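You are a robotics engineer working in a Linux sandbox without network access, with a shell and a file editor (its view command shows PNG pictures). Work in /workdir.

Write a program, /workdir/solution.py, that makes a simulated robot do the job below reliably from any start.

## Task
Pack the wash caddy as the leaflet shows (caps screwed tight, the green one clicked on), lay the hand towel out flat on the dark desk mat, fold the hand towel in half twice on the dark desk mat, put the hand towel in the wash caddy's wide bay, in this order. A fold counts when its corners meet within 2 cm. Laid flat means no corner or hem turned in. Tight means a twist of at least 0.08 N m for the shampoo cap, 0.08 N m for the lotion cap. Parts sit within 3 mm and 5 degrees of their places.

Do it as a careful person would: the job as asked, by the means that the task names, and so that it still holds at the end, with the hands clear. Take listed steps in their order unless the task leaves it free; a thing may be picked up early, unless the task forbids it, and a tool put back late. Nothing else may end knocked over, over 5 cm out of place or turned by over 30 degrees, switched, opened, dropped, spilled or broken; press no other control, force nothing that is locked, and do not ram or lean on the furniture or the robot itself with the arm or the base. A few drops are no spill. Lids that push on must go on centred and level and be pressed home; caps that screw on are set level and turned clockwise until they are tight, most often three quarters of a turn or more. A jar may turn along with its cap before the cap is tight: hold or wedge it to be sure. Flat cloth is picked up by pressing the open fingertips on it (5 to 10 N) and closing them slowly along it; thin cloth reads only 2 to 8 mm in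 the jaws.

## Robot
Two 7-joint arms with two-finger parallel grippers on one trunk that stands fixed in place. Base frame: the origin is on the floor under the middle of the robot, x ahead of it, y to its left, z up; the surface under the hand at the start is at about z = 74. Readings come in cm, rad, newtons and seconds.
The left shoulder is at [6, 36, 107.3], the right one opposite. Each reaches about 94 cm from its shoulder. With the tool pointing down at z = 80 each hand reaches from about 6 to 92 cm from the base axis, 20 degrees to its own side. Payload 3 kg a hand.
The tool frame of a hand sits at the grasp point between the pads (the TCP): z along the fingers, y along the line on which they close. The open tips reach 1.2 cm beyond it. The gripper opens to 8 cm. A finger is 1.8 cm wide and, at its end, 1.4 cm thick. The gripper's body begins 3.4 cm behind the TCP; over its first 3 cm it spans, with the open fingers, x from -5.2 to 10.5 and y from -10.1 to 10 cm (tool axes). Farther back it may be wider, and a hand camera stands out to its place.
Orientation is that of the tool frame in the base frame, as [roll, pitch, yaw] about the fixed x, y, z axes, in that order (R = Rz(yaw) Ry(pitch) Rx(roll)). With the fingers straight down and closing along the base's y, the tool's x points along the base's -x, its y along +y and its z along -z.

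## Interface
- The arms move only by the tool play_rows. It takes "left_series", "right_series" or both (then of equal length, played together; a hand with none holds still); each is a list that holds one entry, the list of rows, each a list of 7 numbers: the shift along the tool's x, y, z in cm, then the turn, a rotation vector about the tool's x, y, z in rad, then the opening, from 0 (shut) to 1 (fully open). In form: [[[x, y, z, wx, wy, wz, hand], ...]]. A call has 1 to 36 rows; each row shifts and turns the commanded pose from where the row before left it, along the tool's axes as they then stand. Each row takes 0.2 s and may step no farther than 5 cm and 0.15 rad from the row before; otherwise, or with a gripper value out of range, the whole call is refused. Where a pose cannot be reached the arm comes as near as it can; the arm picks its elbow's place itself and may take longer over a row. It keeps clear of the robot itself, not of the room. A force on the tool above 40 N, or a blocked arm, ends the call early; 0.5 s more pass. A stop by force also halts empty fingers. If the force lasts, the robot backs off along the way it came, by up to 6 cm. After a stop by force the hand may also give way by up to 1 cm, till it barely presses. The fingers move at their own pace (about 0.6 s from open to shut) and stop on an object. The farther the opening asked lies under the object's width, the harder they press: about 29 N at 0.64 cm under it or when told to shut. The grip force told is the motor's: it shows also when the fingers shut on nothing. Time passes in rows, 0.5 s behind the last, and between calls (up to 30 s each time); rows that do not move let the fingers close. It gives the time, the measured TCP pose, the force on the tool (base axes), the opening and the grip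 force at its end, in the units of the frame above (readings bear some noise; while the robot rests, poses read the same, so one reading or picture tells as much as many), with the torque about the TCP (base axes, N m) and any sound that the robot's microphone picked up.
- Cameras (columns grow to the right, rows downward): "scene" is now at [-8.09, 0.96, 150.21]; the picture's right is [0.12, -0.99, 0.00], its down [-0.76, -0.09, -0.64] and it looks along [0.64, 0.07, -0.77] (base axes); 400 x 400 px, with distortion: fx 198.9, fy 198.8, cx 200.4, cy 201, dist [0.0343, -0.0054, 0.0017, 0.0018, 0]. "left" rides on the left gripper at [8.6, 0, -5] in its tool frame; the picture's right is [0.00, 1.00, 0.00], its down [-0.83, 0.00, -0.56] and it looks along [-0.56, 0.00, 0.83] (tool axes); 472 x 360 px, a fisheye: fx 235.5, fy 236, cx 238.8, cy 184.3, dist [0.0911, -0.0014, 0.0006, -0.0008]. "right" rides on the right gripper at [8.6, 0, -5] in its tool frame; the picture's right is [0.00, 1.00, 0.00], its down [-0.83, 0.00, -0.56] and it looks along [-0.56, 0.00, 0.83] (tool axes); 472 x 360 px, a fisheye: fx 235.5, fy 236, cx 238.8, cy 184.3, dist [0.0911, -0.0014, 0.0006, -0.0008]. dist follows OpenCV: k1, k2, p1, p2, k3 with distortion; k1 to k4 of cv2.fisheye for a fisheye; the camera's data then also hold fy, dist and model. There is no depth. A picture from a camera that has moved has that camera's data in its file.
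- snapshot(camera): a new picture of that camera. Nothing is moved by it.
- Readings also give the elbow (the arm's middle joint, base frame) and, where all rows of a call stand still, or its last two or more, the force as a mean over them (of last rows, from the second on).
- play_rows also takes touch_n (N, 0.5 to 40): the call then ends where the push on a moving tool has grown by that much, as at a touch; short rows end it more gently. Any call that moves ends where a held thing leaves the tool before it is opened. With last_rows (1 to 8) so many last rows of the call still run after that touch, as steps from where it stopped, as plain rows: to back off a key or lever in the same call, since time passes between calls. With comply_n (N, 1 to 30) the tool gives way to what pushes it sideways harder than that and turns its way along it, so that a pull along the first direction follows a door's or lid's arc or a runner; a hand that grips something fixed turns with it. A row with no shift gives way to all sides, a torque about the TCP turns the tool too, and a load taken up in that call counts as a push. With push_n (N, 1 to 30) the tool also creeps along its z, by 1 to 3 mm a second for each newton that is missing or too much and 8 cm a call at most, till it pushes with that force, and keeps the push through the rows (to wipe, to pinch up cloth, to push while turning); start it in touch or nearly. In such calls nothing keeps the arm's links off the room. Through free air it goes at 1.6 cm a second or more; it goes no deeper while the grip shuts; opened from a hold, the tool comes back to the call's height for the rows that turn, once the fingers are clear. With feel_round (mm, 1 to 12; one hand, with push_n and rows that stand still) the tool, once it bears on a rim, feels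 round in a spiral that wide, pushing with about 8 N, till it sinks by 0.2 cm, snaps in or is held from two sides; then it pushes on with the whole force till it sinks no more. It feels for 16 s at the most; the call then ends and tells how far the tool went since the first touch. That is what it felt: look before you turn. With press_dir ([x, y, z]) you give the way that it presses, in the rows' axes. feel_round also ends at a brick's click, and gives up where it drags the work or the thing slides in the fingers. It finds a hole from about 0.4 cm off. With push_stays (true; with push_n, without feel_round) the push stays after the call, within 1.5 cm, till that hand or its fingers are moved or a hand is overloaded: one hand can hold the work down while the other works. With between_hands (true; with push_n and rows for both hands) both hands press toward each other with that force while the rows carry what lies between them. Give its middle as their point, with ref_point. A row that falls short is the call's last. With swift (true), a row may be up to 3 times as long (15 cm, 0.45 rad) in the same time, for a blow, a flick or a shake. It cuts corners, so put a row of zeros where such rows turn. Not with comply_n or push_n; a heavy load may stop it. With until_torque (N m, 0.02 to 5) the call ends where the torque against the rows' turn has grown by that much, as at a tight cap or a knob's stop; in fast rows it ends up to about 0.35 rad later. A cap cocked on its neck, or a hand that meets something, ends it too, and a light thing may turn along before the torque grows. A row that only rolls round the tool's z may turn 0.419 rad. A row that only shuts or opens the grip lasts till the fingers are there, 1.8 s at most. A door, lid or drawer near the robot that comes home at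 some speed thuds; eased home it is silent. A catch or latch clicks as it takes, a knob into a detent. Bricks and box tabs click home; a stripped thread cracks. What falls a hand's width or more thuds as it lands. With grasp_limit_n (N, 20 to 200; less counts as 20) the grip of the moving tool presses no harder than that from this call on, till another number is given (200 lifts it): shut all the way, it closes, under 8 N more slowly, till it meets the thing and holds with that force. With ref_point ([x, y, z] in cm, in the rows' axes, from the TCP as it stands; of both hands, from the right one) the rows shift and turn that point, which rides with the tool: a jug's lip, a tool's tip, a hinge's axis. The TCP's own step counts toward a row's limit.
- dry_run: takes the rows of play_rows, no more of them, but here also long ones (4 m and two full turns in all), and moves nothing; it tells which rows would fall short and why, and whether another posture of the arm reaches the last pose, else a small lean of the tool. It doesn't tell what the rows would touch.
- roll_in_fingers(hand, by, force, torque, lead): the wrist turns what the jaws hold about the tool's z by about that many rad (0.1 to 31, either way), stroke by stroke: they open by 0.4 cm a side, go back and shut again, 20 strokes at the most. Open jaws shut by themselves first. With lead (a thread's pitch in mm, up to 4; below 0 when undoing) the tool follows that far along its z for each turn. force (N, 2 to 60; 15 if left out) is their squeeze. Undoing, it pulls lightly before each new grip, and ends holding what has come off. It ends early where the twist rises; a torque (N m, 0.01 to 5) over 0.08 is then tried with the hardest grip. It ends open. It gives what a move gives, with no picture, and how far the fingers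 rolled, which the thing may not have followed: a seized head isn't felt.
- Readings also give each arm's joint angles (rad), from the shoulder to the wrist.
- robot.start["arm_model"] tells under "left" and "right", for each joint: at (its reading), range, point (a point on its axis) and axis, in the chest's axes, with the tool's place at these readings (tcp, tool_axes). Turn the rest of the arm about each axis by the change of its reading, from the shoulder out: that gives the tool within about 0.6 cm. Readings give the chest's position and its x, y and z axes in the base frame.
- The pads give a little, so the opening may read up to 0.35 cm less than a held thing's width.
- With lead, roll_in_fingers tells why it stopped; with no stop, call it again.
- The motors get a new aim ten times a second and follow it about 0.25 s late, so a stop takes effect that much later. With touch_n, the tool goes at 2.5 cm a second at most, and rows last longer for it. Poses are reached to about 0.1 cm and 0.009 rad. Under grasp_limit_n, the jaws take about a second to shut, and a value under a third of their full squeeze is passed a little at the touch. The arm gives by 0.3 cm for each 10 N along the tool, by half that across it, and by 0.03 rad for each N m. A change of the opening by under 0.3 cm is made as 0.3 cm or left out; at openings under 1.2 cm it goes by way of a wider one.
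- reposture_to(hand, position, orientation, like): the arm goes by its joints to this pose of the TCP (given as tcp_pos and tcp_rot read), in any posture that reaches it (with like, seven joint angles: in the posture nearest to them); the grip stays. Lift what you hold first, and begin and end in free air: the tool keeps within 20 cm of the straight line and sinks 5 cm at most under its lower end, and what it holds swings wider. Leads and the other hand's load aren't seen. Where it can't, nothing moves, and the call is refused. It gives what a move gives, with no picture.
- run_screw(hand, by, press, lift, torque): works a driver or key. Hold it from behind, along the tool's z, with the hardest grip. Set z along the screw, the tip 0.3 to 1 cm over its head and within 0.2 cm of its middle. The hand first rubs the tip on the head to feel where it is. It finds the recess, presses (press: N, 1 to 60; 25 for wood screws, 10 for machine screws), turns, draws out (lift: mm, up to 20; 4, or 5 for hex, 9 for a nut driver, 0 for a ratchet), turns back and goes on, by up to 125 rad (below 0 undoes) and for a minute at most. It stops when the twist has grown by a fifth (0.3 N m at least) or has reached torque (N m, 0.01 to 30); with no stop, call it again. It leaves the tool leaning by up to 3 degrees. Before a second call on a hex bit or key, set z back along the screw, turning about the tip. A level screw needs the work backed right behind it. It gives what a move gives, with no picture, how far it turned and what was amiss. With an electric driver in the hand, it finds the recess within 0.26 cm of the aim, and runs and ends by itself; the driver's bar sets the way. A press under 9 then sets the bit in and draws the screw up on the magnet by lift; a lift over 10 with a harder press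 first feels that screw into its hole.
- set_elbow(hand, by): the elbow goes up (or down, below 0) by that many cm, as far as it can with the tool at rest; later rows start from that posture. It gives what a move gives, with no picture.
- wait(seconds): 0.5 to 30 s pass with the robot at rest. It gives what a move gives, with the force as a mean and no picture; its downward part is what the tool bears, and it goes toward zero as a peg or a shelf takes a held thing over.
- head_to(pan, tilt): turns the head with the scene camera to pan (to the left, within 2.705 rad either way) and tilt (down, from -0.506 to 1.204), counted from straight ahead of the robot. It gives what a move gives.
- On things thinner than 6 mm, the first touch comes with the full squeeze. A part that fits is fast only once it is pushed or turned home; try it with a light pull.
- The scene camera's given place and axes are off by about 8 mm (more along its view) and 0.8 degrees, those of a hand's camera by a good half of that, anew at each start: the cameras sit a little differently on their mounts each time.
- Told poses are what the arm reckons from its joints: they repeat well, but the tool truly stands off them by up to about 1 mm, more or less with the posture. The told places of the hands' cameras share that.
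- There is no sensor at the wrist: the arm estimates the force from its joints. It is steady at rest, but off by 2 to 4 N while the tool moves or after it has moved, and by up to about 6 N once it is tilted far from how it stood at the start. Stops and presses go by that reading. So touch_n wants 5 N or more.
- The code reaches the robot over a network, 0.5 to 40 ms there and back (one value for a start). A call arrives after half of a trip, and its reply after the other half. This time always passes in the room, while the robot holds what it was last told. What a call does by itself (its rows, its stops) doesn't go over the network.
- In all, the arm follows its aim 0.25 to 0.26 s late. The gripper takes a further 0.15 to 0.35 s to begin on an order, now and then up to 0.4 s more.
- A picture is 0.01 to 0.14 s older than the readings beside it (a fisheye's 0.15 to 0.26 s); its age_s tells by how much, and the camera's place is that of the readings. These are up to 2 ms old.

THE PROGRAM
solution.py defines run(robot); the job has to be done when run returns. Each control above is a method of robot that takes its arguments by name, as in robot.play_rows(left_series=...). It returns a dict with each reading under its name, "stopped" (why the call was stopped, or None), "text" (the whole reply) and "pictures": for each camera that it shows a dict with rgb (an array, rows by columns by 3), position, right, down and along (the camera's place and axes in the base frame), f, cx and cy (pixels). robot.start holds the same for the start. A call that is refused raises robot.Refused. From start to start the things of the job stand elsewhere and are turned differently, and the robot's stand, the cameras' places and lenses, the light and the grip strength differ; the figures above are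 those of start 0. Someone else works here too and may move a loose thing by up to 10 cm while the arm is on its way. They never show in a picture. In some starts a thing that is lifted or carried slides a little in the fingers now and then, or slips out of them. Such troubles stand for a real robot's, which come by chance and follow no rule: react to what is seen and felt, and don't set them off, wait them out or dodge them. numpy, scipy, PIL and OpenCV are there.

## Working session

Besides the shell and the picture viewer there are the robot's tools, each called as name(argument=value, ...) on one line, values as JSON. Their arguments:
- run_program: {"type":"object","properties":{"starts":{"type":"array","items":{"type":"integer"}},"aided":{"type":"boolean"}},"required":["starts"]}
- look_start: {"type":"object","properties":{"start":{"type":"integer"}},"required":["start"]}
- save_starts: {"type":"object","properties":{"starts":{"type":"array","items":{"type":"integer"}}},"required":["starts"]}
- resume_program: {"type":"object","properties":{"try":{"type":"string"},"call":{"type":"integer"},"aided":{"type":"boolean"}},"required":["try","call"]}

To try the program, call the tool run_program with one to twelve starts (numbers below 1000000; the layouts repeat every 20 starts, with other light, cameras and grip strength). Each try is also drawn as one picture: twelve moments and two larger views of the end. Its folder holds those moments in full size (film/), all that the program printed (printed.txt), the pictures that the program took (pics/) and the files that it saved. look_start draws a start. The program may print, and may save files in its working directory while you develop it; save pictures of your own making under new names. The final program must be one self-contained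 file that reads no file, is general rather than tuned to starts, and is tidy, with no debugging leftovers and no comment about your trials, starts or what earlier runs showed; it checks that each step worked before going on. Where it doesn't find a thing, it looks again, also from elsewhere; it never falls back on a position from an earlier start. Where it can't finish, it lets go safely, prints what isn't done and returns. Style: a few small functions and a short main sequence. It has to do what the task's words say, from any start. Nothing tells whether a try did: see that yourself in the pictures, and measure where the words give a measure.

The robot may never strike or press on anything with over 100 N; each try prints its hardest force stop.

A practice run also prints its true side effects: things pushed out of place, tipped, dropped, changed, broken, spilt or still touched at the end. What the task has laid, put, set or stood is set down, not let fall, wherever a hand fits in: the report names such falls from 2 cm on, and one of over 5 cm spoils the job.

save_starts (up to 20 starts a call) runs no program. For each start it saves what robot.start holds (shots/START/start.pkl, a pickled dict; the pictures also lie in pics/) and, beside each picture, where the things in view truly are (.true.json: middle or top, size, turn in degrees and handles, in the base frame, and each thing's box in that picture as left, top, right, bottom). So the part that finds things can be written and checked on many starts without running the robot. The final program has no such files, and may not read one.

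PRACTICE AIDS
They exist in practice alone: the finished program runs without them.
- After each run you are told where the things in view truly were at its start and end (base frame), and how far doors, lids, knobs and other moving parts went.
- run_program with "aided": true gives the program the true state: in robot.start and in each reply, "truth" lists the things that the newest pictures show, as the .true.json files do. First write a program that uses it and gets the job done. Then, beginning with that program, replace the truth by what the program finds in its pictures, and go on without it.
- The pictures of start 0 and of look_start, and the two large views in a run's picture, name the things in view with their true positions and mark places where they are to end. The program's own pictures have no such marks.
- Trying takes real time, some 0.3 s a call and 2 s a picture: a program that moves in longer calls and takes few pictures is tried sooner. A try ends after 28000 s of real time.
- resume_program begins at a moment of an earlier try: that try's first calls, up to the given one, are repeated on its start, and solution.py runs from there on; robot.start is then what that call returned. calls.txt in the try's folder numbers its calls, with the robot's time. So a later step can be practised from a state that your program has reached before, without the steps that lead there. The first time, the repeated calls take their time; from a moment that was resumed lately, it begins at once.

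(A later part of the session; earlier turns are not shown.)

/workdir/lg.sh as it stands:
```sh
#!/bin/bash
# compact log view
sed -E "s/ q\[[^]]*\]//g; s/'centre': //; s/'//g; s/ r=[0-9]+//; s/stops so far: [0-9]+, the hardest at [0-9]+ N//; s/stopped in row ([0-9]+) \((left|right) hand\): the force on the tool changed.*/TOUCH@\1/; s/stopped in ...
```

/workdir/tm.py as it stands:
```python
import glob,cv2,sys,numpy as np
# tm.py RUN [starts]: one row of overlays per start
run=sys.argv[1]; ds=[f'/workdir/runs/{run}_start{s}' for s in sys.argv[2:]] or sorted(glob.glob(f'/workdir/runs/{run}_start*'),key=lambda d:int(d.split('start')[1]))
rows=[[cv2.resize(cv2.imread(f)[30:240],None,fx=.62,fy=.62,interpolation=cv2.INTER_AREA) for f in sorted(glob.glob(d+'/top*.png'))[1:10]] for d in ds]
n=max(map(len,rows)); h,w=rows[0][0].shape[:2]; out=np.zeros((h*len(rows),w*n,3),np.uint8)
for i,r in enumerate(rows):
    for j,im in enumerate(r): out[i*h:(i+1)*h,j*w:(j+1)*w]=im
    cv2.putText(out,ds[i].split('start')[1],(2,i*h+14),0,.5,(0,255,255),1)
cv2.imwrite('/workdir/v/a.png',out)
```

run_program(starts=[0,1,2,3,4,6,7,8,9,13,18,19], aided=true)

```text
start 0: the program ran to its end; ended at 336 s after 128 calls; force stops 0; side effects: none; picture: runs/018_start0/film.png
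truly, at the start (base frame, cm): shampoo bottle middle [45.0, -27.8, 79.4], turned -90.0 degrees; lotion bottle middle [62.0, -27.8, 79.4], turned -90.0 degrees; mist bottle middle [53.5, -27.8, 80.2], turned -90.0 degrees; shampoo cap middle [53.5, -34.5, 75.4], turned -90.0 degrees; lotion cap middle [45.0, -34.5, 75.4], turned -90.0 degrees; mist cap middle [62.0, -34.5, 76.2], turned -90.0 degrees; hand towel middle [54.9, 31.5, 76.6], its own corners [[47.3, 41.1, 74.3], [59.6, 38.6, 74.3], [69.5, 27.6, 74.6], [53.3, 38.6, 76.8]], 23% lying open; dark desk mat top [58.5, 9.0, 74.0], turned -90.0 degrees; wash caddy's wide bay top [53.5, -2.4, 74.6], turned -90.0 degrees; wash caddy middle [53.5, -7.0, 76.3], turned -90.0 degrees; wash caddy leaflet middle [81.2, -4.0, 87.3], turned -86.0 degrees; bottle tray middle [53.5, -31.0, 74.6], turned -90.0 degrees
truly, at the end (base frame, cm): shampoo bottle middle [45.0, -27.8, 79.4], turned -90.0 degrees; lotion bottle middle [62.0, -27.8, 79.4], turned -90.0 degrees; mist bottle middle [53.5, -27.8, 80.2], turned -90.0 degrees; shampoo cap middle [53.5, -34.5, 75.4], turned -90.0 degrees; lotion cap middle [45.0, -34.5, 75.4], turned -90.0 degrees; hand towel middle [60.1, 46.1, 75.2], its own corners [[61.4, 20.2, 74.7], [57.0, 41.0, 74.3], [55.5, 69.4, 74.5], [50.0, 55.7, 74.4]], 37% lying open; dark desk mat top [58.5, 9.0, 74.0], turned -90.0 degrees; wash caddy's wide bay top [53.5, -2.4, 74.6], turned -90.0 degrees; wash caddy leaflet middle [81.2, -4.0, 87.3], turned -86.0 degrees; wash caddy middle [53.5, -7.0, 76.3], turned -90.0 degrees; socket bar switch middle [93.9, 34.8, 82.1], turned to -6.0 degrees (shut -6.0, open 6.0)
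truly, parts that move: socket bar switch turns from -6 (shut) to 6 (open) degrees: -6 at the start, -6 to -6 on the way, -6 at the end
give up the towel does not come flat

start 1: the program ran to its end; ended at 244 s after 106 calls; force stops 0; side effects: none; picture: runs/018_start1/film.png
truly, at the start (base frame, cm): shampoo bottle middle [50.0, -42.8, 79.4], turned -90.0 degrees; lotion bottle middle [67.0, -42.8, 79.4], turned -90.0 degrees; mist bottle middle [58.5, -42.8, 80.2], turned -90.0 degrees; shampoo cap middle [58.5, -49.5, 75.4], turned -90.0 degrees; lotion cap middle [50.0, -49.5, 75.4], turned -90.0 degrees; mist cap middle [67.0, -49.5, 76.2], turned -90.0 degrees; hand towel middle [59.9, 16.5, 76.6], its own corners [[52.3, 26.1, 74.3], [64.6, 23.6, 74.3], [74.5, 12.6, 74.6], [58.3, 23.6, 76.8]], 23% lying open; dark desk mat top [63.5, -6.0, 74.0], turned -90.0 degrees; wash caddy's wide bay top [58.5, -17.4, 74.6], turned -90.0 degrees; wash caddy middle [58.5, -22.0, 76.3], turned -90.0 degrees; bottle tray middle [58.5, -46.0, 74.6], turned -90.0 degrees; wash caddy leaflet middle [86.7, -20.3, 87.3], turned -92.0 degrees
truly, at the end (base frame, cm): shampoo bottle middle [50.0, -42.8, 79.4], turned -90.0 degrees; lotion bottle middle [67.0, -42.8, 79.4], turned -90.0 degrees; mist bottle middle [58.5, -42.8, 80.2], turned -90.0 degrees; shampoo cap middle [58.5, -49.5, 75.4], turned -90.0 degrees; lotion cap middle [50.0, -49.5, 75.4], turned -90.0 degrees; mist cap middle [67.0, -49.5, 76.2], turned -90.0 degrees; hand towel middle [57.0, -17.2, 75.8], its own corners [[49.0, -23.7, 77.3], [47.3, -22.1, 76.9], [46.3, -25.2, 76.1], [47.4, -24.3, 74.9]], 28% lying open; dark desk mat top [63.5, -6.0, 74.0], turned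 -90.0 degrees; wash caddy's wide bay top [58.5, -17.4, 74.6], turned -90.0 degrees; wash caddy middle [58.5, -22.0, 76.3], turned -90.0 degrees; bottle tray middle [58.5, -46.0, 74.6], turned -90.0 degrees; wash caddy leaflet middle [86.7, -20.3, 87.3], turned -92.0 degrees
truly, parts that move: socket bar switch turns from -6 (shut) to 6 (open) degrees: -6 at the start, -6 to -6 on the way, -6 at the end

start 2: the program ran to its end; ended at 242 s after 107 calls; force stops 0; side effects: none; picture: runs/018_start2/film.png
truly, at the start (base frame, cm): shampoo bottle middle [45.0, -32.8, 79.4], turned -90.0 degrees; lotion bottle middle [62.0, -32.8, 79.4], turned -90.0 degrees; mist bottle middle [53.5, -32.8, 80.2], turned -90.0 degrees; shampoo cap middle [53.5, -39.5, 75.4], turned -90.0 degrees; lotion cap middle [45.0, -39.5, 75.4], turned -90.0 degrees; mist cap middle [62.0, -39.5, 76.2], turned -90.0 degrees; hand towel middle [54.9, 26.5, 76.6], its own corners [[47.3, 36.1, 74.3], [59.6, 33.6, 74.3], [69.5, 22.6, 74.6], [53.3, 33.6, 76.8]], 23% lying open; dark desk mat top [58.5, 4.0, 74.0], turned -90.0 degrees; wash caddy's wide bay top [53.5, -7.4, 74.6], turned -90.0 degrees; bottle tray middle [53.5, -36.0, 74.6], turned -90.0 degrees; wash caddy middle [53.5, -12.0, 76.3], turned -90.0 degrees; wash caddy leaflet middle [82.3, -11.5, 87.3], turned -92.0 degrees
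truly, at the end (base frame, cm): shampoo bottle middle [45.0, -32.8, 79.4], turned -90.0 degrees; lotion bottle middle [62.0, -32.8, 79.4], turned -90.0 degrees; mist bottle middle [53.5, -32.8, 80.2], turned -90.0 degrees; shampoo cap middle [53.5, -39.5, 75.4], turned -90.0 degrees; lotion cap middle [45.0, -39.5, 75.4], turned -90.0 degrees; mist cap middle [62.0, -39.5, 76.2], turned -90.0 degrees; hand towel middle [54.3, -7.8, 76.0], its own corners [[46.4, -14.8, 77.5], [44.6, -14.2, 76.0], [43.9, -16.0, 75.3], [46.3, -14.4, 74.9]], 26% lying open; dark desk mat top [58.5, 4.0, 74.0], turned -90.0 degrees; wash caddy's wide bay top [53.5, -7.4, 74.6], turned -90.0 degrees; wash caddy middle [53.5, -12.0, 76.3], turned -90.0 degrees; bottle tray middle [53.5, -36.0, 74.6], turned -90.0 degrees; wash caddy leaflet middle [82.3, -11.5, 87.3], turned -92.0 degrees
truly, parts that move: socket bar switch turns from -6 (shut) to 6 (open) degrees: -6 at the start, -6 to -6 on the way, -6 at the end

start 3: the program ran to its end; ended at 245 s after 107 calls; force stops 0; side effects: none; picture: runs/018_start3/film.png
truly, at the start (base frame, cm): shampoo bottle middle [45.0, -47.8, 79.4], turned -90.0 degrees; lotion bottle middle [62.0, -47.8, 79.4], turned -90.0 degrees; mist bottle middle [53.5, -47.8, 80.2], turned -90.0 degrees; shampoo cap middle [53.5, -54.5, 75.4], turned -90.0 degrees; lotion cap middle [45.0, -54.5, 75.4], turned -90.0 degrees; mist cap middle [62.0, -54.5, 76.2], turned -90.0 degrees; hand towel middle [54.9, 11.5, 76.6], its own corners [[47.3, 21.1, 74.3], [59.6, 18.6, 74.3], [69.5, 7.6, 74.6], [53.3, 18.6, 76.8]], 23% lying open; dark desk mat top [58.5, -11.0, 74.0], turned -90.0 degrees; wash caddy's wide bay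 top [53.5, -22.4, 74.6], turned -90.0 degrees; bottle tray middle [53.5, -51.0, 74.6], turned -90.0 degrees; wash caddy middle [53.5, -27.0, 76.3], turned -90.0 degrees; wash caddy leaflet middle [82.9, -26.4, 87.3], turned -93.0 degrees; socket bar switch middle [93.9, 14.8, 82.1], turned to -6.0 degrees (shut -6.0, open 6.0)
truly, at the end (base frame, cm): shampoo bottle middle [45.0, -47.8, 79.4], turned -90.0 degrees; lotion bottle middle [62.0, -47.8, 79.4], turned -90.0 degrees; mist bottle middle [53.5, -47.8, 80.2], turned -90.0 degrees; shampoo cap middle [53.5, -54.5, 75.4], turned -90.0 degrees; lotion cap middle [45.0, -54.5, 75.4], turned -90.0 degrees; mist cap middle [62.0, -54.5, 76.2], turned -90.0 degrees; hand towel middle [53.3, -22.5, 75.9], its own corners [[45.3, -31.7, 75.1], [43.7, -31.0, 74.9], [44.1, -27.1, 75.3], [43.7, -26.5, 74.9]], 30% lying open; dark desk mat top [58.5, -11.0, 74.0], turned -90.0 degrees; wash caddy's wide bay top [53.5, -22.4, 74.6], turned -90.0 degrees; wash caddy middle [53.5, -27.0, 76.3], turned -90.0 degrees; bottle tray middle [53.5, -51.0, 74.6], turned -90.0 degrees; wash caddy leaflet middle [82.9, -26.4, 87.3], turned -93.0 degrees
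truly, parts that move: socket bar switch turns from -6 (shut) to 6 (open) degrees: -6 at the start, -6 to -6 on the way, -6 at the end

start 4: the program ran to its end; ended at 269 s after 107 calls; force stops 0; side effects: none; picture: runs/018_start4/film.png
truly, at the start (base frame, cm): shampoo bottle middle [40.0, -37.8, 79.4], turned -90.0 degrees; lotion bottle middle [57.0, -37.8, 79.4], turned -90.0 degrees; mist bottle middle [48.5, -37.8, 80.2], turned -90.0 degrees; shampoo cap middle [48.5, -44.5, 75.4], turned -90.0 degrees; lotion cap middle [40.0, -44.5, 75.4], turned -90.0 degrees; mist cap middle [57.0, -44.5, 76.2], turned -90.0 degrees; hand towel middle [49.9, 21.5, 76.6], its own corners [[42.3, 31.1, 74.3], [54.6, 28.6, 74.3], [64.5, 17.6, 74.6], [48.3, 28.6, 76.8]], 23% lying open; dark desk mat top [53.5, -1.0, 74.0], turned -90.0 degrees; wash caddy's wide bay top [48.5, -12.4, 74.6], turned -90.0 degrees; wash caddy middle [48.5, -17.0, 76.3], turned -90.0 degrees; bottle tray middle [48.5, -41.0, 74.6], turned -90.0 degrees; socket bar switch middle [88.9, 24.8, 82.1], turned to -6.0 degrees (shut -6.0, open 6.0); wash caddy leaflet middle [78.2, -13.7, 87.3], turned -99.0 degrees
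truly, at the end (base frame, cm): shampoo bottle middle [40.0, -37.8, 79.4], turned -90.0 degrees; lotion bottle middle [57.0, -37.8, 79.4], turned -90.0 degrees; mist bottle middle [48.5, -37.8, 80.2], turned -90.0 degrees; shampoo cap middle [48.5, -44.5, 75.4], turned -90.0 degrees; lotion cap middle [40.0, -44.5, 75.4], turned -90.0 degrees; mist cap middle [57.0, -44.5, 76.2], turned -90.0 degrees; hand towel middle [48.0, -12.4, 75.8], its own corners [[40.0, -20.2, 77.0], [38.2, -19.0, 76.4], [37.3, -18.1, 75.6], [37.5, -18.6, 75.0]], 27% lying open; dark desk mat top [53.5, -1.0, 74.0], turned -90.0 degrees; wash caddy's wide bay top [48.5, -12.4, 74.6], turned -90.0 degrees; wash caddy middle [48.5, -17.0, 76.3], turned -90.0 degrees; bottle tray middle [48.5, -41.0, 74.6], turned -90.0 degrees; wash caddy leaflet middle [78.3, -13.8, 87.3], turned -99.0 degrees
truly, parts that move: socket bar switch turns from -6 (shut) to 6 (open) degrees: -6 at the start, -6 to -6 on the way, -6 at the end

start 6: the program ran to its end; ended at 216 s after 90 calls; force stops 1, the hardest at 40 N; side effects: hand towel is still touched; picture: runs/018_start6/film.png
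truly, at the start (base frame, cm): shampoo bottle middle [35.0, -47.8, 79.4], turned -90.0 degrees; lotion bottle middle [52.0, -47.8, 79.4], turned -90.0 degrees; mist bottle middle [43.5, -47.8, 80.2], turned -90.0 degrees; shampoo cap middle [43.5, -54.5, 75.4], turned -90.0 degrees; lotion cap middle [35.0, -54.5, 75.4], turned -90.0 degrees; mist cap middle [52.0, -54.5, 76.2], turned -90.0 degrees; hand towel middle [44.9, 11.5, 76.6], its own corners [[37.3, 21.1, 74.3], [49.6, 18.6, 74.3], [59.5, 7.6, 74.6], [43.3, 18.6, 76.8]], 23% lying open; dark desk mat top [48.5, -11.0, 74.0], turned -90.0 degrees; wash caddy's wide bay top [43.5, -22.4, 74.6], turned -90.0 degrees; wash caddy middle [43.5, -27.0, 76.3], turned -90.0 degrees; socket bar switch middle [83.9, 14.8, 82.1], turned to -6.0 degrees (shut -6.0, open 6.0); wash caddy leaflet middle [71.5, -25.4, 87.3], turned -92.0 degrees; bottle tray middle [43.5, -51.0, 74.6], turned -90.0 degrees
truly, at the end (base frame, cm): shampoo bottle middle [35.0, -47.8, 79.4], turned -90.0 degrees; lotion bottle middle [52.0, -47.8, 79.4], turned -90.0 degrees; mist bottle middle [43.5, -47.8, 80.2], turned -90.0 degrees; shampoo cap middle [43.5, -54.5, 75.4], turned -90.0 degrees; lotion cap middle [35.0, -54.5, 75.4], turned -90.0 degrees; mist cap middle [52.0, -54.5, 76.2], turned -90.0 degrees; hand towel middle [58.1, 16.4, 77.0], its own corners [[62.4, 16.3, 85.8], [63.3, 13.8, 86.4], [64.6, 3.5, 75.7], [64.4, 4.1, 74.3]], 28% lying open; dark desk mat top [48.5, -11.0, 74.0], turned -90.0 degrees; wash caddy's wide bay top [43.5, -22.4, 74.6], turned -90.0 degrees; socket bar switch middle [83.9, 14.8, 82.1], turned to -6.0 degrees (shut -6.0, open 6.0); bottle tray middle [43.5, -51.0, 74.6], turned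 -90.0 degrees; wash caddy middle [43.5, -27.0, 76.3], turned -90.0 degrees; wash caddy leaflet middle [72.1, -25.5, 87.3], turned -93.0 degrees
truly, parts that move: socket bar switch turns from -6 (shut) to 6 (open) degrees: -6 at the start, -6 to -6 on the way, -6 at the end
give up a pose was out of reach

start 7: the program ran to its end; ended at 254 s after 110 calls; force stops 2, the hardest at 40 N; side effects: none; picture: runs/018_start7/film.png
truly, at the start (base frame, cm): shampoo bottle middle [40.0, -47.8, 79.4], turned -90.0 degrees; lotion bottle middle [57.0, -47.8, 79.4], turned -90.0 degrees; mist bottle middle [48.5, -47.8, 80.2], turned -90.0 degrees; shampoo cap middle [48.5, -54.5, 75.4], turned -90.0 degrees; lotion cap middle [40.0, -54.5, 75.4], turned -90.0 degrees; mist cap middle [57.0, -54.5, 76.2], turned -90.0 degrees; hand towel middle [49.9, 11.5, 76.6], its own corners [[42.3, 21.1, 74.3], [54.6, 18.6, 74.3], [64.5, 7.6, 74.6], [48.3, 18.6, 76.8]], 23% lying open; dark desk mat top [53.5, -11.0, 74.0], turned -90.0 degrees; wash caddy's wide bay top [48.5, -22.4, 74.6], turned -90.0 degrees; wash caddy middle [48.5, -27.0, 76.3], turned -90.0 degrees; socket bar switch middle [88.9, 14.8, 82.1], turned to -6.0 degrees (shut -6.0, open 6.0); bottle tray middle [48.5, -51.0, 74.6], turned -90.0 degrees; wash caddy leaflet middle [75.5, -28.0, 87.3], turned -90.0 degrees
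truly, at the end (base frame, cm): shampoo bottle middle [40.0, -47.8, 79.4], turned -90.0 degrees; lotion bottle middle [57.0, -47.8, 79.4], turned -90.0 degrees; mist bottle middle [48.5, -47.8, 80.2], turned -90.0 degrees; shampoo cap middle [48.5, -54.5, 75.4], turned -90.0 degrees; lotion cap middle [40.0, -54.5, 75.4], turned -90.0 degrees; mist cap middle [57.0, -54.5, 76.2], turned -90.0 degrees; hand towel middle [48.8, -22.7, 75.9], its own corners [[40.7, -29.8, 77.5], [39.5, -29.5, 76.4], [38.3, -30.2, 75.7], [39.0, -29.0, 74.9]], 26% lying open; dark desk mat top [53.5, -11.0, 74.0], turned -90.0 degrees; wash caddy's wide bay top [48.5, -22.4, 74.6], turned -90.0 degrees; wash caddy middle [48.5, -27.0, 76.3], turned -90.0 degrees; bottle tray middle [48.5, -51.0, 74.6], turned -90.0 degrees; wash caddy leaflet middle [75.5, -28.0, 87.3], turned -90.0 degrees
truly, parts that move: socket bar switch turns from -6 (shut) to 6 (open) degrees: -6 at the start, -6 to -6 on the way, -6 at the end

start 8: the program ran to its end; ended at 193 s after 80 calls; force stops 0; side effects: none; picture: runs/018_start8/film.png
truly, at the start (base frame, cm): shampoo bottle middle [45.0, -37.8, 79.4], turned -90.0 degrees; lotion bottle middle [62.0, -37.8, 79.4], turned -90.0 degrees; mist bottle middle [53.5, -37.8, 80.2], turned -90.0 degrees; shampoo cap middle [53.5, -44.5, 75.4], turned -90.0 degrees; lotion cap middle [45.0, -44.5, 75.4], turned -90.0 degrees; mist cap middle [62.0, -44.5, 76.2], turned -90.0 degrees; hand towel middle [54.9, 21.5, 76.6], its own corners [[47.3, 31.1, 74.3], [59.6, 28.6, 74.3], [69.5, 17.6, 74.6], [53.3, 28.6, 76.8]], 23% lying open; dark desk mat top [58.5, -1.0, 74.0], turned -90.0 degrees; wash caddy's wide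 bay top [53.5, -12.4, 74.6], turned -90.0 degrees; wash caddy middle [53.5, -17.0, 76.3], turned -90.0 degrees; bottle tray middle [53.5, -41.0, 74.6], turned -90.0 degrees; wash caddy leaflet middle [80.3, -16.0, 87.3], turned -88.0 degrees; socket bar switch middle [93.9, 24.8, 82.1], turned to -6.0 degrees (shut -6.0, open 6.0)
truly, at the end (base frame, cm): shampoo bottle middle [45.0, -37.8, 79.4], turned -90.0 degrees; lotion bottle middle [62.0, -37.8, 79.4], turned -90.0 degrees; mist bottle middle [53.5, -37.8, 80.2], turned -90.0 degrees; shampoo cap middle [53.5, -44.5, 75.4], turned -90.0 degrees; lotion cap middle [45.0, -44.5, 75.4], turned -90.0 degrees; mist cap middle [62.0, -44.5, 76.2], turned -90.0 degrees; hand towel middle [61.6, 31.1, 74.6], its own corners [[69.7, 51.3, 74.3], [69.1, 50.6, 75.4], [67.3, 10.1, 75.3], [68.1, 11.1, 75.0]], 51% lying open; dark desk mat top [58.5, -1.0, 74.0], turned -90.0 degrees; wash caddy's wide bay top [53.5, -12.4, 74.6], turned -90.0 degrees; bottle tray middle [53.5, -41.0, 74.6], turned -90.0 degrees; wash caddy middle [53.5, -17.0, 76.3], turned -90.0 degrees; wash caddy leaflet middle [80.3, -16.0, 87.3], turned -88.0 degrees; socket bar switch middle [93.9, 24.8, 82.1], turned to -6.0 degrees (shut -6.0, open 6.0)
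truly, parts that move: socket bar switch turns from -6 (shut) to 6 (open) degrees: -6 at the start, -6 to -6 on the way, -6 at the end
give up reposture_to was refused: it found no way there; nothing moved

start 9: the program ran to its end; ended at 345 s after 138 calls; force stops 0; side effects: none; picture: runs/018_start9/film.png
truly, at the start (base frame, cm): shampoo bottle middle [35.0, -32.8, 79.4], turned -90.0 degrees; lotion bottle middle [52.0, -32.8, 79.4], turned -90.0 degrees; mist bottle middle [43.5, -32.8, 80.2], turned -90.0 degrees; shampoo cap middle [43.5, -39.5, 75.4], turned -90.0 degrees; lotion cap middle [35.0, -39.5, 75.4], turned -90.0 degrees; mist cap middle [52.0, -39.5, 76.2], turned -90.0 degrees; hand towel middle [44.9, 26.5, 76.6], its own corners [[37.3, 36.1, 74.3], [49.6, 33.6, 74.3], [59.5, 22.6, 74.6], [43.3, 33.6, 76.8]], 23% lying open; dark desk mat top [48.5, 4.0, 74.0], turned -90.0 degrees; wash caddy's wide bay top [43.5, -7.4, 74.6], turned -90.0 degrees; wash caddy leaflet middle [70.5, -13.0, 87.3], turned -90.0 degrees; socket bar switch middle [83.9, 29.8, 82.1], turned to -6.0 degrees (shut -6.0, open 6.0); bottle tray middle [43.5, -36.0, 74.6], turned -90.0 degrees; wash caddy middle [43.5, -12.0, 76.3], turned -90.0 degrees
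truly, at the end (base frame, cm): shampoo bottle middle [35.0, -32.8, 79.4], turned -90.0 degrees; lotion bottle middle [52.0, -32.8, 79.4], turned -90.0 degrees; mist bottle middle [43.5, -32.8, 80.2], turned -90.0 degrees; shampoo cap middle [43.5, -39.5, 75.4], turned -90.0 degrees; lotion cap middle [35.0, -39.5, 75.4], turned -90.0 degrees; mist cap middle [52.0, -39.5, 76.2], turned -90.0 degrees; hand towel middle [43.3, -8.3, 76.3], its own corners [[37.6, -16.9, 78.5], [36.5, -14.7, 76.4], [33.9, -16.7, 76.0], [43.2, -11.3, 74.9]], 25% lying open; dark desk mat top [48.5, 4.0, 74.0], turned -90.0 degrees; wash caddy's wide bay top [43.5, -7.4, 74.6], turned -90.0 degrees; wash caddy middle [43.5, -12.0, 76.3], turned -90.0 degrees; bottle tray middle [43.5, -36.0, 74.6], turned -90.0 degrees; wash caddy leaflet middle [70.5, -13.0, 87.3], turned -90.0 degrees
truly, parts that move: socket bar switch turns from -6 (shut) to 6 (open) degrees: -6 at the start, -6 to -6 on the way, -6 at the end

start 13: the program ran to its end; ended at 325 s after 122 calls; force stops 0; side effects: none; picture: runs/018_start13/film.png
truly, at the start (base frame, cm): shampoo bottle middle [35.0, -37.8, 79.4], turned -90.0 degrees; lotion bottle middle [52.0, -37.8, 79.4], turned -90.0 degrees; mist bottle middle [43.5, -37.8, 80.2], turned -90.0 degrees; shampoo cap middle [43.5, -44.5, 75.4], turned -90.0 degrees; lotion cap middle [35.0, -44.5, 75.4], turned -90.0 degrees; mist cap middle [52.0, -44.5, 76.2], turned -90.0 degrees; hand towel middle [44.9, 21.5, 76.6], its own corners [[37.3, 31.1, 74.3], [49.6, 28.6, 74.3], [59.5, 17.6, 74.6], [43.3, 28.6, 76.8]], 23% lying open; dark desk mat top [48.5, -1.0, 74.0], turned -90.0 degrees; wash caddy's wide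 bay top [43.5, -12.4, 74.6], turned -90.0 degrees; wash caddy middle [43.5, -17.0, 76.3], turned -90.0 degrees; wash caddy leaflet middle [71.8, -15.1, 87.3], turned -84.0 degrees; bottle tray middle [43.5, -41.0, 74.6], turned -90.0 degrees; socket bar switch middle [83.9, 24.8, 82.1], turned to -6.0 degrees (shut -6.0, open 6.0)
truly, at the end (base frame, cm): shampoo bottle middle [35.0, -37.8, 79.4], turned -90.0 degrees; lotion bottle middle [52.0, -37.8, 79.4], turned -90.0 degrees; mist bottle middle [43.5, -37.8, 80.2], turned -90.0 degrees; shampoo cap middle [43.5, -44.5, 75.4], turned -90.0 degrees; lotion cap middle [35.0, -44.5, 75.4], turned -90.0 degrees; mist cap middle [52.0, -44.5, 76.2], turned -90.0 degrees; hand towel middle [51.1, 33.3, 74.6], its own corners [[59.0, 8.4, 75.4], [36.7, 23.3, 75.1], [57.8, 57.9, 74.3], [37.2, 43.2, 74.3]], 61% lying open; dark desk mat top [48.5, -1.0, 74.0], turned -90.0 degrees; wash caddy's wide bay top [43.5, -12.4, 74.6], turned -90.0 degrees; wash caddy leaflet middle [72.4, -15.8, 87.3], turned -85.0 degrees; socket bar switch middle [83.9, 24.8, 82.1], turned to -6.0 degrees (shut -6.0, open 6.0); wash caddy middle [43.5, -17.0, 76.3], turned -90.0 degrees
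truly, parts that move: socket bar switch turns from -6 (shut) to 6 (open) degrees: -6 at the start, -6 to -6 on the way, -6 at the end
give up the towel does not come flat

start 18: the program ran to its end; ended at 327 s after 136 calls; force stops 0; side effects: none; picture: runs/018_start18/film.png
truly, at the start (base frame, cm): shampoo bottle middle [45.0, -42.8, 79.4], turned -90.0 degrees; lotion bottle middle [62.0, -42.8, 79.4], turned -90.0 degrees; mist bottle middle [53.5, -42.8, 80.2], turned -90.0 degrees; shampoo cap middle [53.5, -49.5, 75.4], turned -90.0 degrees; lotion cap middle [45.0, -49.5, 75.4], turned -90.0 degrees; mist cap middle [62.0, -49.5, 76.2], turned -90.0 degrees; hand towel middle [54.9, 16.5, 76.6], its own corners [[47.3, 26.1, 74.3], [59.6, 23.6, 74.3], [69.5, 12.6, 74.6], [53.3, 23.6, 76.8]], 23% lying open; dark desk mat top [58.5, -6.0, 74.0], turned -90.0 degrees; wash caddy's wide bay top [53.5, -17.4, 74.6], turned -90.0 degrees; wash caddy middle [53.5, -22.0, 76.3], turned -90.0 degrees; bottle tray middle [53.5, -46.0, 74.6], turned -90.0 degrees; wash caddy leaflet middle [83.1, -19.7, 87.3], turned -98.0 degrees; socket bar switch middle [93.9, 19.8, 82.1], turned to -6.0 degrees (shut -6.0, open 6.0)
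truly, at the end (base frame, cm): shampoo bottle middle [45.0, -42.8, 79.4], turned -90.0 degrees; lotion bottle middle [62.0, -42.8, 79.4], turned -90.0 degrees; mist bottle middle [53.5, -42.8, 80.2], turned -90.0 degrees; shampoo cap middle [53.5, -49.5, 75.4], turned -90.0 degrees; lotion cap middle [45.0, -49.5, 75.4], turned -90.0 degrees; mist cap middle [62.0, -49.5, 76.2], turned -90.0 degrees; hand towel middle [53.4, -16.8, 75.8], its own corners [[44.5, -23.0, 76.9], [44.5, -22.9, 77.5], [43.1, -22.6, 74.9], [43.4, -23.3, 75.4]], 27% lying open; dark desk mat top [58.5, -6.0, 74.0], turned -90.0 degrees; wash caddy's wide bay top [53.5, -17.4, 74.6], turned -90.0 degrees; wash caddy middle [53.5, -22.0, 76.3], turned -90.0 degrees; bottle tray middle [53.5, -46.0, 74.6], turned -90.0 degrees; wash caddy leaflet middle [83.1, -19.7, 87.3], turned -98.0 degrees
truly, parts that move: socket bar switch turns from -6 (shut) to 6 (open) degrees: -6 at the start, -6 to -6 on the way, -6 at the end
the pinch got no cloth

start 19: the program ran to its end; ended at 242 s after 106 calls; force stops 0; side effects: none; picture: runs/018_start19/film.png
truly, at the start (base frame, cm): shampoo bottle middle [50.0, -47.8, 79.4], turned -90.0 degrees; lotion bottle middle [67.0, -47.8, 79.4], turned -90.0 degrees; mist bottle middle [58.5, -47.8, 80.2], turned -90.0 degrees; shampoo cap middle [58.5, -54.5, 75.4], turned -90.0 degrees; lotion cap middle [50.0, -54.5, 75.4], turned -90.0 degrees; mist cap middle [67.0, -54.5, 76.2], turned -90.0 degrees; hand towel middle [59.9, 11.5, 76.6], its own corners [[52.3, 21.1, 74.3], [64.6, 18.6, 74.3], [74.5, 7.6, 74.6], [58.3, 18.6, 76.8]], 23% lying open; dark desk mat top [63.5, -11.0, 74.0], turned -90.0 degrees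; wash caddy's wide bay top [58.5, -22.4, 74.6], turned -90.0 degrees; wash caddy middle [58.5, -27.0, 76.3], turned -90.0 degrees; bottle tray middle [58.5, -51.0, 74.6], turned -90.0 degrees; wash caddy leaflet middle [87.0, -24.2, 87.3], turned -83.0 degrees; socket bar switch middle [98.9, 14.8, 82.1], turned to -6.0 degrees (shut -6.0, open 6.0)
truly, at the end (base frame, cm): shampoo bottle middle [50.0, -47.8, 79.4], turned -90.0 degrees; lotion bottle middle [67.0, -47.8, 79.4], turned -90.0 degrees; mist bottle middle [58.5, -47.8, 80.2], turned -90.0 degrees; shampoo cap middle [58.5, -54.5, 75.4], turned -90.0 degrees; lotion cap middle [50.0, -54.5, 75.4], turned -90.0 degrees; mist cap middle [67.0, -54.5, 76.2], turned -90.0 degrees; hand towel middle [57.5, -22.6, 75.9], its own corners [[50.7, -31.7, 74.9], [48.7, -28.8, 76.1], [46.4, -28.4, 75.7], [47.6, -29.0, 74.9]], 28% lying open; dark desk mat top [63.5, -11.0, 74.0], turned -90.0 degrees; wash caddy's wide bay top [58.5, -22.4, 74.6], turned -90.0 degrees; wash caddy middle [58.5, -27.0, 76.3], turned -90.0 degrees; bottle tray middle [58.5, -51.0, 74.6], turned -90.0 degrees; wash caddy leaflet middle [87.0, -24.2, 87.3], turned -83.0 degrees
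truly, parts that move: socket bar switch turns from -6 (shut) to 6 (open) degrees: -6 at the start, -6 to -6 on the way, -6 at the end
```

```bash
cd /workdir; python3 st.py 018; python3 tm.py 018; tail -4 runs/018_start6/log.txt | cut -c1-400; ./lg.sh runs/018_start8/log.txt | tail -3; tail -4 runs/018_start8/log.txt | head -2 | cut -c1-200; grep -B2 SNAG runs/018_start7/log.txt | cut -c1-170
```

```text
0 tdtdtdtd[the towel does not come flat] 
1 tdh flat(27.7,40.9,26.2,41.7) sk-0.5 F1 R(0.0,-1.3,1.6) L(-0.3,-0.8,0.9) | F2 C(0.1,-1.3)B(-2.8,-0.4)A(-2.4,0.6) z1.9 M3.1 | F3 C(0.9,-1.1)B(-2.2,-0.1)A(-0.6,1.6) z2.4 M3.3
2 tdh flat(27.3,40.9,25.9,41.4) sk-0.2 F1 R(-0.4,-1.0,1.8) L(0.1,-1.2,1.0) | F2 C(-0.3,-0.9)B(-1.1,0.4)A(-0.9,1.6) z2.6 M2.6 | F3 C(1.6,-2.4)B(-0.2,-1.7)A(0.4,0.1) z2.6 M2.9
3 tdh flat(27.4,40.5,27.4,41.7) sk-0.6 F1 R(-1.0,-0.7,1.8) L(0.2,-0.5,1.3) | F2 C(-0.8,-0.8)B(6.6,0.6)A(6.8,1.3) z0.9 M7.8 | F3 C(0.6,0.4)B(4.5,0.0)A(5.2,1.6) z0.4 M5.4
4 tdh flat(27.5,41.2,26.3,41.7) sk-0.5 F1 R(-0.5,-0.8,1.7) L(0.5,-1.3,0.7) | F2 C(-0.3,-0.8)B(0.7,-0.5)A(0.9,0.5) z2.1 M1.8 | F3 C(-0.5,-0.2)B(0.4,0.7)A(1.6,2.5) z2.0 M3.4
6 tdh[a pose was out of reach] flat(27.6,40.6,27.1,41.7) sk-0.5 F1 R(0.2,-0.6,1.7) L(0.9,-0.9,1.0)
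7 tdh flat(27.7,41.3,27.0,41.7) sk-0.4 F1 R(0.0,-0.7,1.7) L(0.9,-1.6,0.9) | F2 C(0.1,-0.8)B(0.2,0.2)A(-0.5,0.9) z2.8 M1.8 | F3 C(1.2,-0.7)B(0.5,0.5)A(0.8,1.7) z2.6 M2.4
8 tdh[reposture_to was refused: it found no wa] 
9 tdtdh flat(27.7,41.4,26.9,41.6) sk-0.3 F1 R(-0.7,-0.4,1.9) L(-1.2,-1.6,1.1) | F2 C(-0.6,-0.5)B(-2.4,1.4)A(-0.9,1.7) z1.8 M2.8 | F3 C(5.4,-9.3)B(3.4,-6.7)A(5.6,-5.6) z3.6 M10.8
13 tttdtdtd[the towel does not come flat] 
18 t[the pinch got no cloth]tdhh flat(27.7,41.0,26.9,41.7) sk0.4 F1 R(-0.3,-1.0,1.2) L(0.4,-1.2,1.9) | F2 C(-0.4,-1.1)B(-0.5,1.1)A(-1.0,0.9) z1.8 M2.2 | F3 C(0.7,0.3)B(0.4,1.4)A(0.3,1.4) z2.6 M1.5
19 tdh flat(27.8,40.4,26.1,41.6) sk-0.5 F1 R(-1.0,-0.6,1.9) L(-1.9,-1.0,0.9) | F2 C(-0.7,-0.6)B(-2.4,0.5)A(-0.5,0.9) z1.9 M2.5 | F3 C(-0.6,-1.2)B(-0.2,1.1)A(2.7,3.1) z1.2 M5.4
  #89 snap left
G2 [[61.36, 40.27, 76.84, -0.04, 0.0, 0.2]] [[64.1, 40.5, 75.6], [64.8, 40.8, 77.2], [64.6, 3.5, 75.7], [64.4, 4.1, 74.3]]
  #90 t=216.4 r=550   l:p[59.93, 14.39, 85.87] F[-2.3, -1.1, 0.5] g0.72 q[2.9, -1.7, -1.5, 1.6, -2.1, 2.6, 1.1] left hand out of reach, approached as far as the arm can: row 22 (row 22: joint 1, 2 at its end (1 is at the shoulder); short by 0.3 cm and 0.0 rad) stops so far: 1, the hardest at 40 N
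GIVE UP a pose was out of reach
 #78 t=192.4 l:p[60.59,29.82,105.93] F[-0.9,1.0,1.5] g7.99
 #79 snap left
GIVE UP reposture_to was refused: it found no way there; nothing moved
  #77 t=188.7 r=464   r:p[50.34, -36.35, 99.95] F[-0.8, -0.8, -0.5] g3.96 q[-0.1, -0.2, 0.1, 2.5, 0.0, 0.8, -0.0]
  #78 t=192.4 r=469   l:p[60.59, 29.82, 105.93] F[-0.9, 1.0, 1.5] g7.99 q[1.1, 0.6, -1.3, 1.7, 0.5, 1.7, -0.3]
  #68 t=171.2 r=422  {'push_n': 7, 'press_dir': [0.0, -0.05, 1.0]} l:p[40.97, 42.22, 75.43] F[-1.6, -1.4, 7.4] g4.99 q[0.5, 0.4, -0.4, 2.7, 1.4, 0.2, -2.9]
  #69 t=172.2 r=426  {'push_n': 7, 'press_dir': [0.0, -0.05, 1.0]} l:p[41.09, 42.3, 75.5] F[-1.9, 0.4, 0.0] g3.56 q[0.5, 0.4, -0.4, 2.7, 1.4, 0.2, -2.9] stops so far: 1, 
SNAG stopped in row 3 (left hand): the force on the tool passed its limit at 40 N (the readings are from after the stop); the commanded pose is now the measured one
  #70 t=173.3 r=430  {'push_n': 7, 'press_dir': [0.0, -0.05, 1.0]} l:p[41.93, 42.17, 75.5] F[-3.1, -0.6, 2.4] g2.08 q[0.5, 0.4, -0.4, 2.6, 1.4, 0.2, -2.9] stops so far: 2
SNAG stopped in row 3 (left hand): the force on the tool passed its limit at 40 N (the readings are from after the stop); the commanded pose is now the measured one
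```

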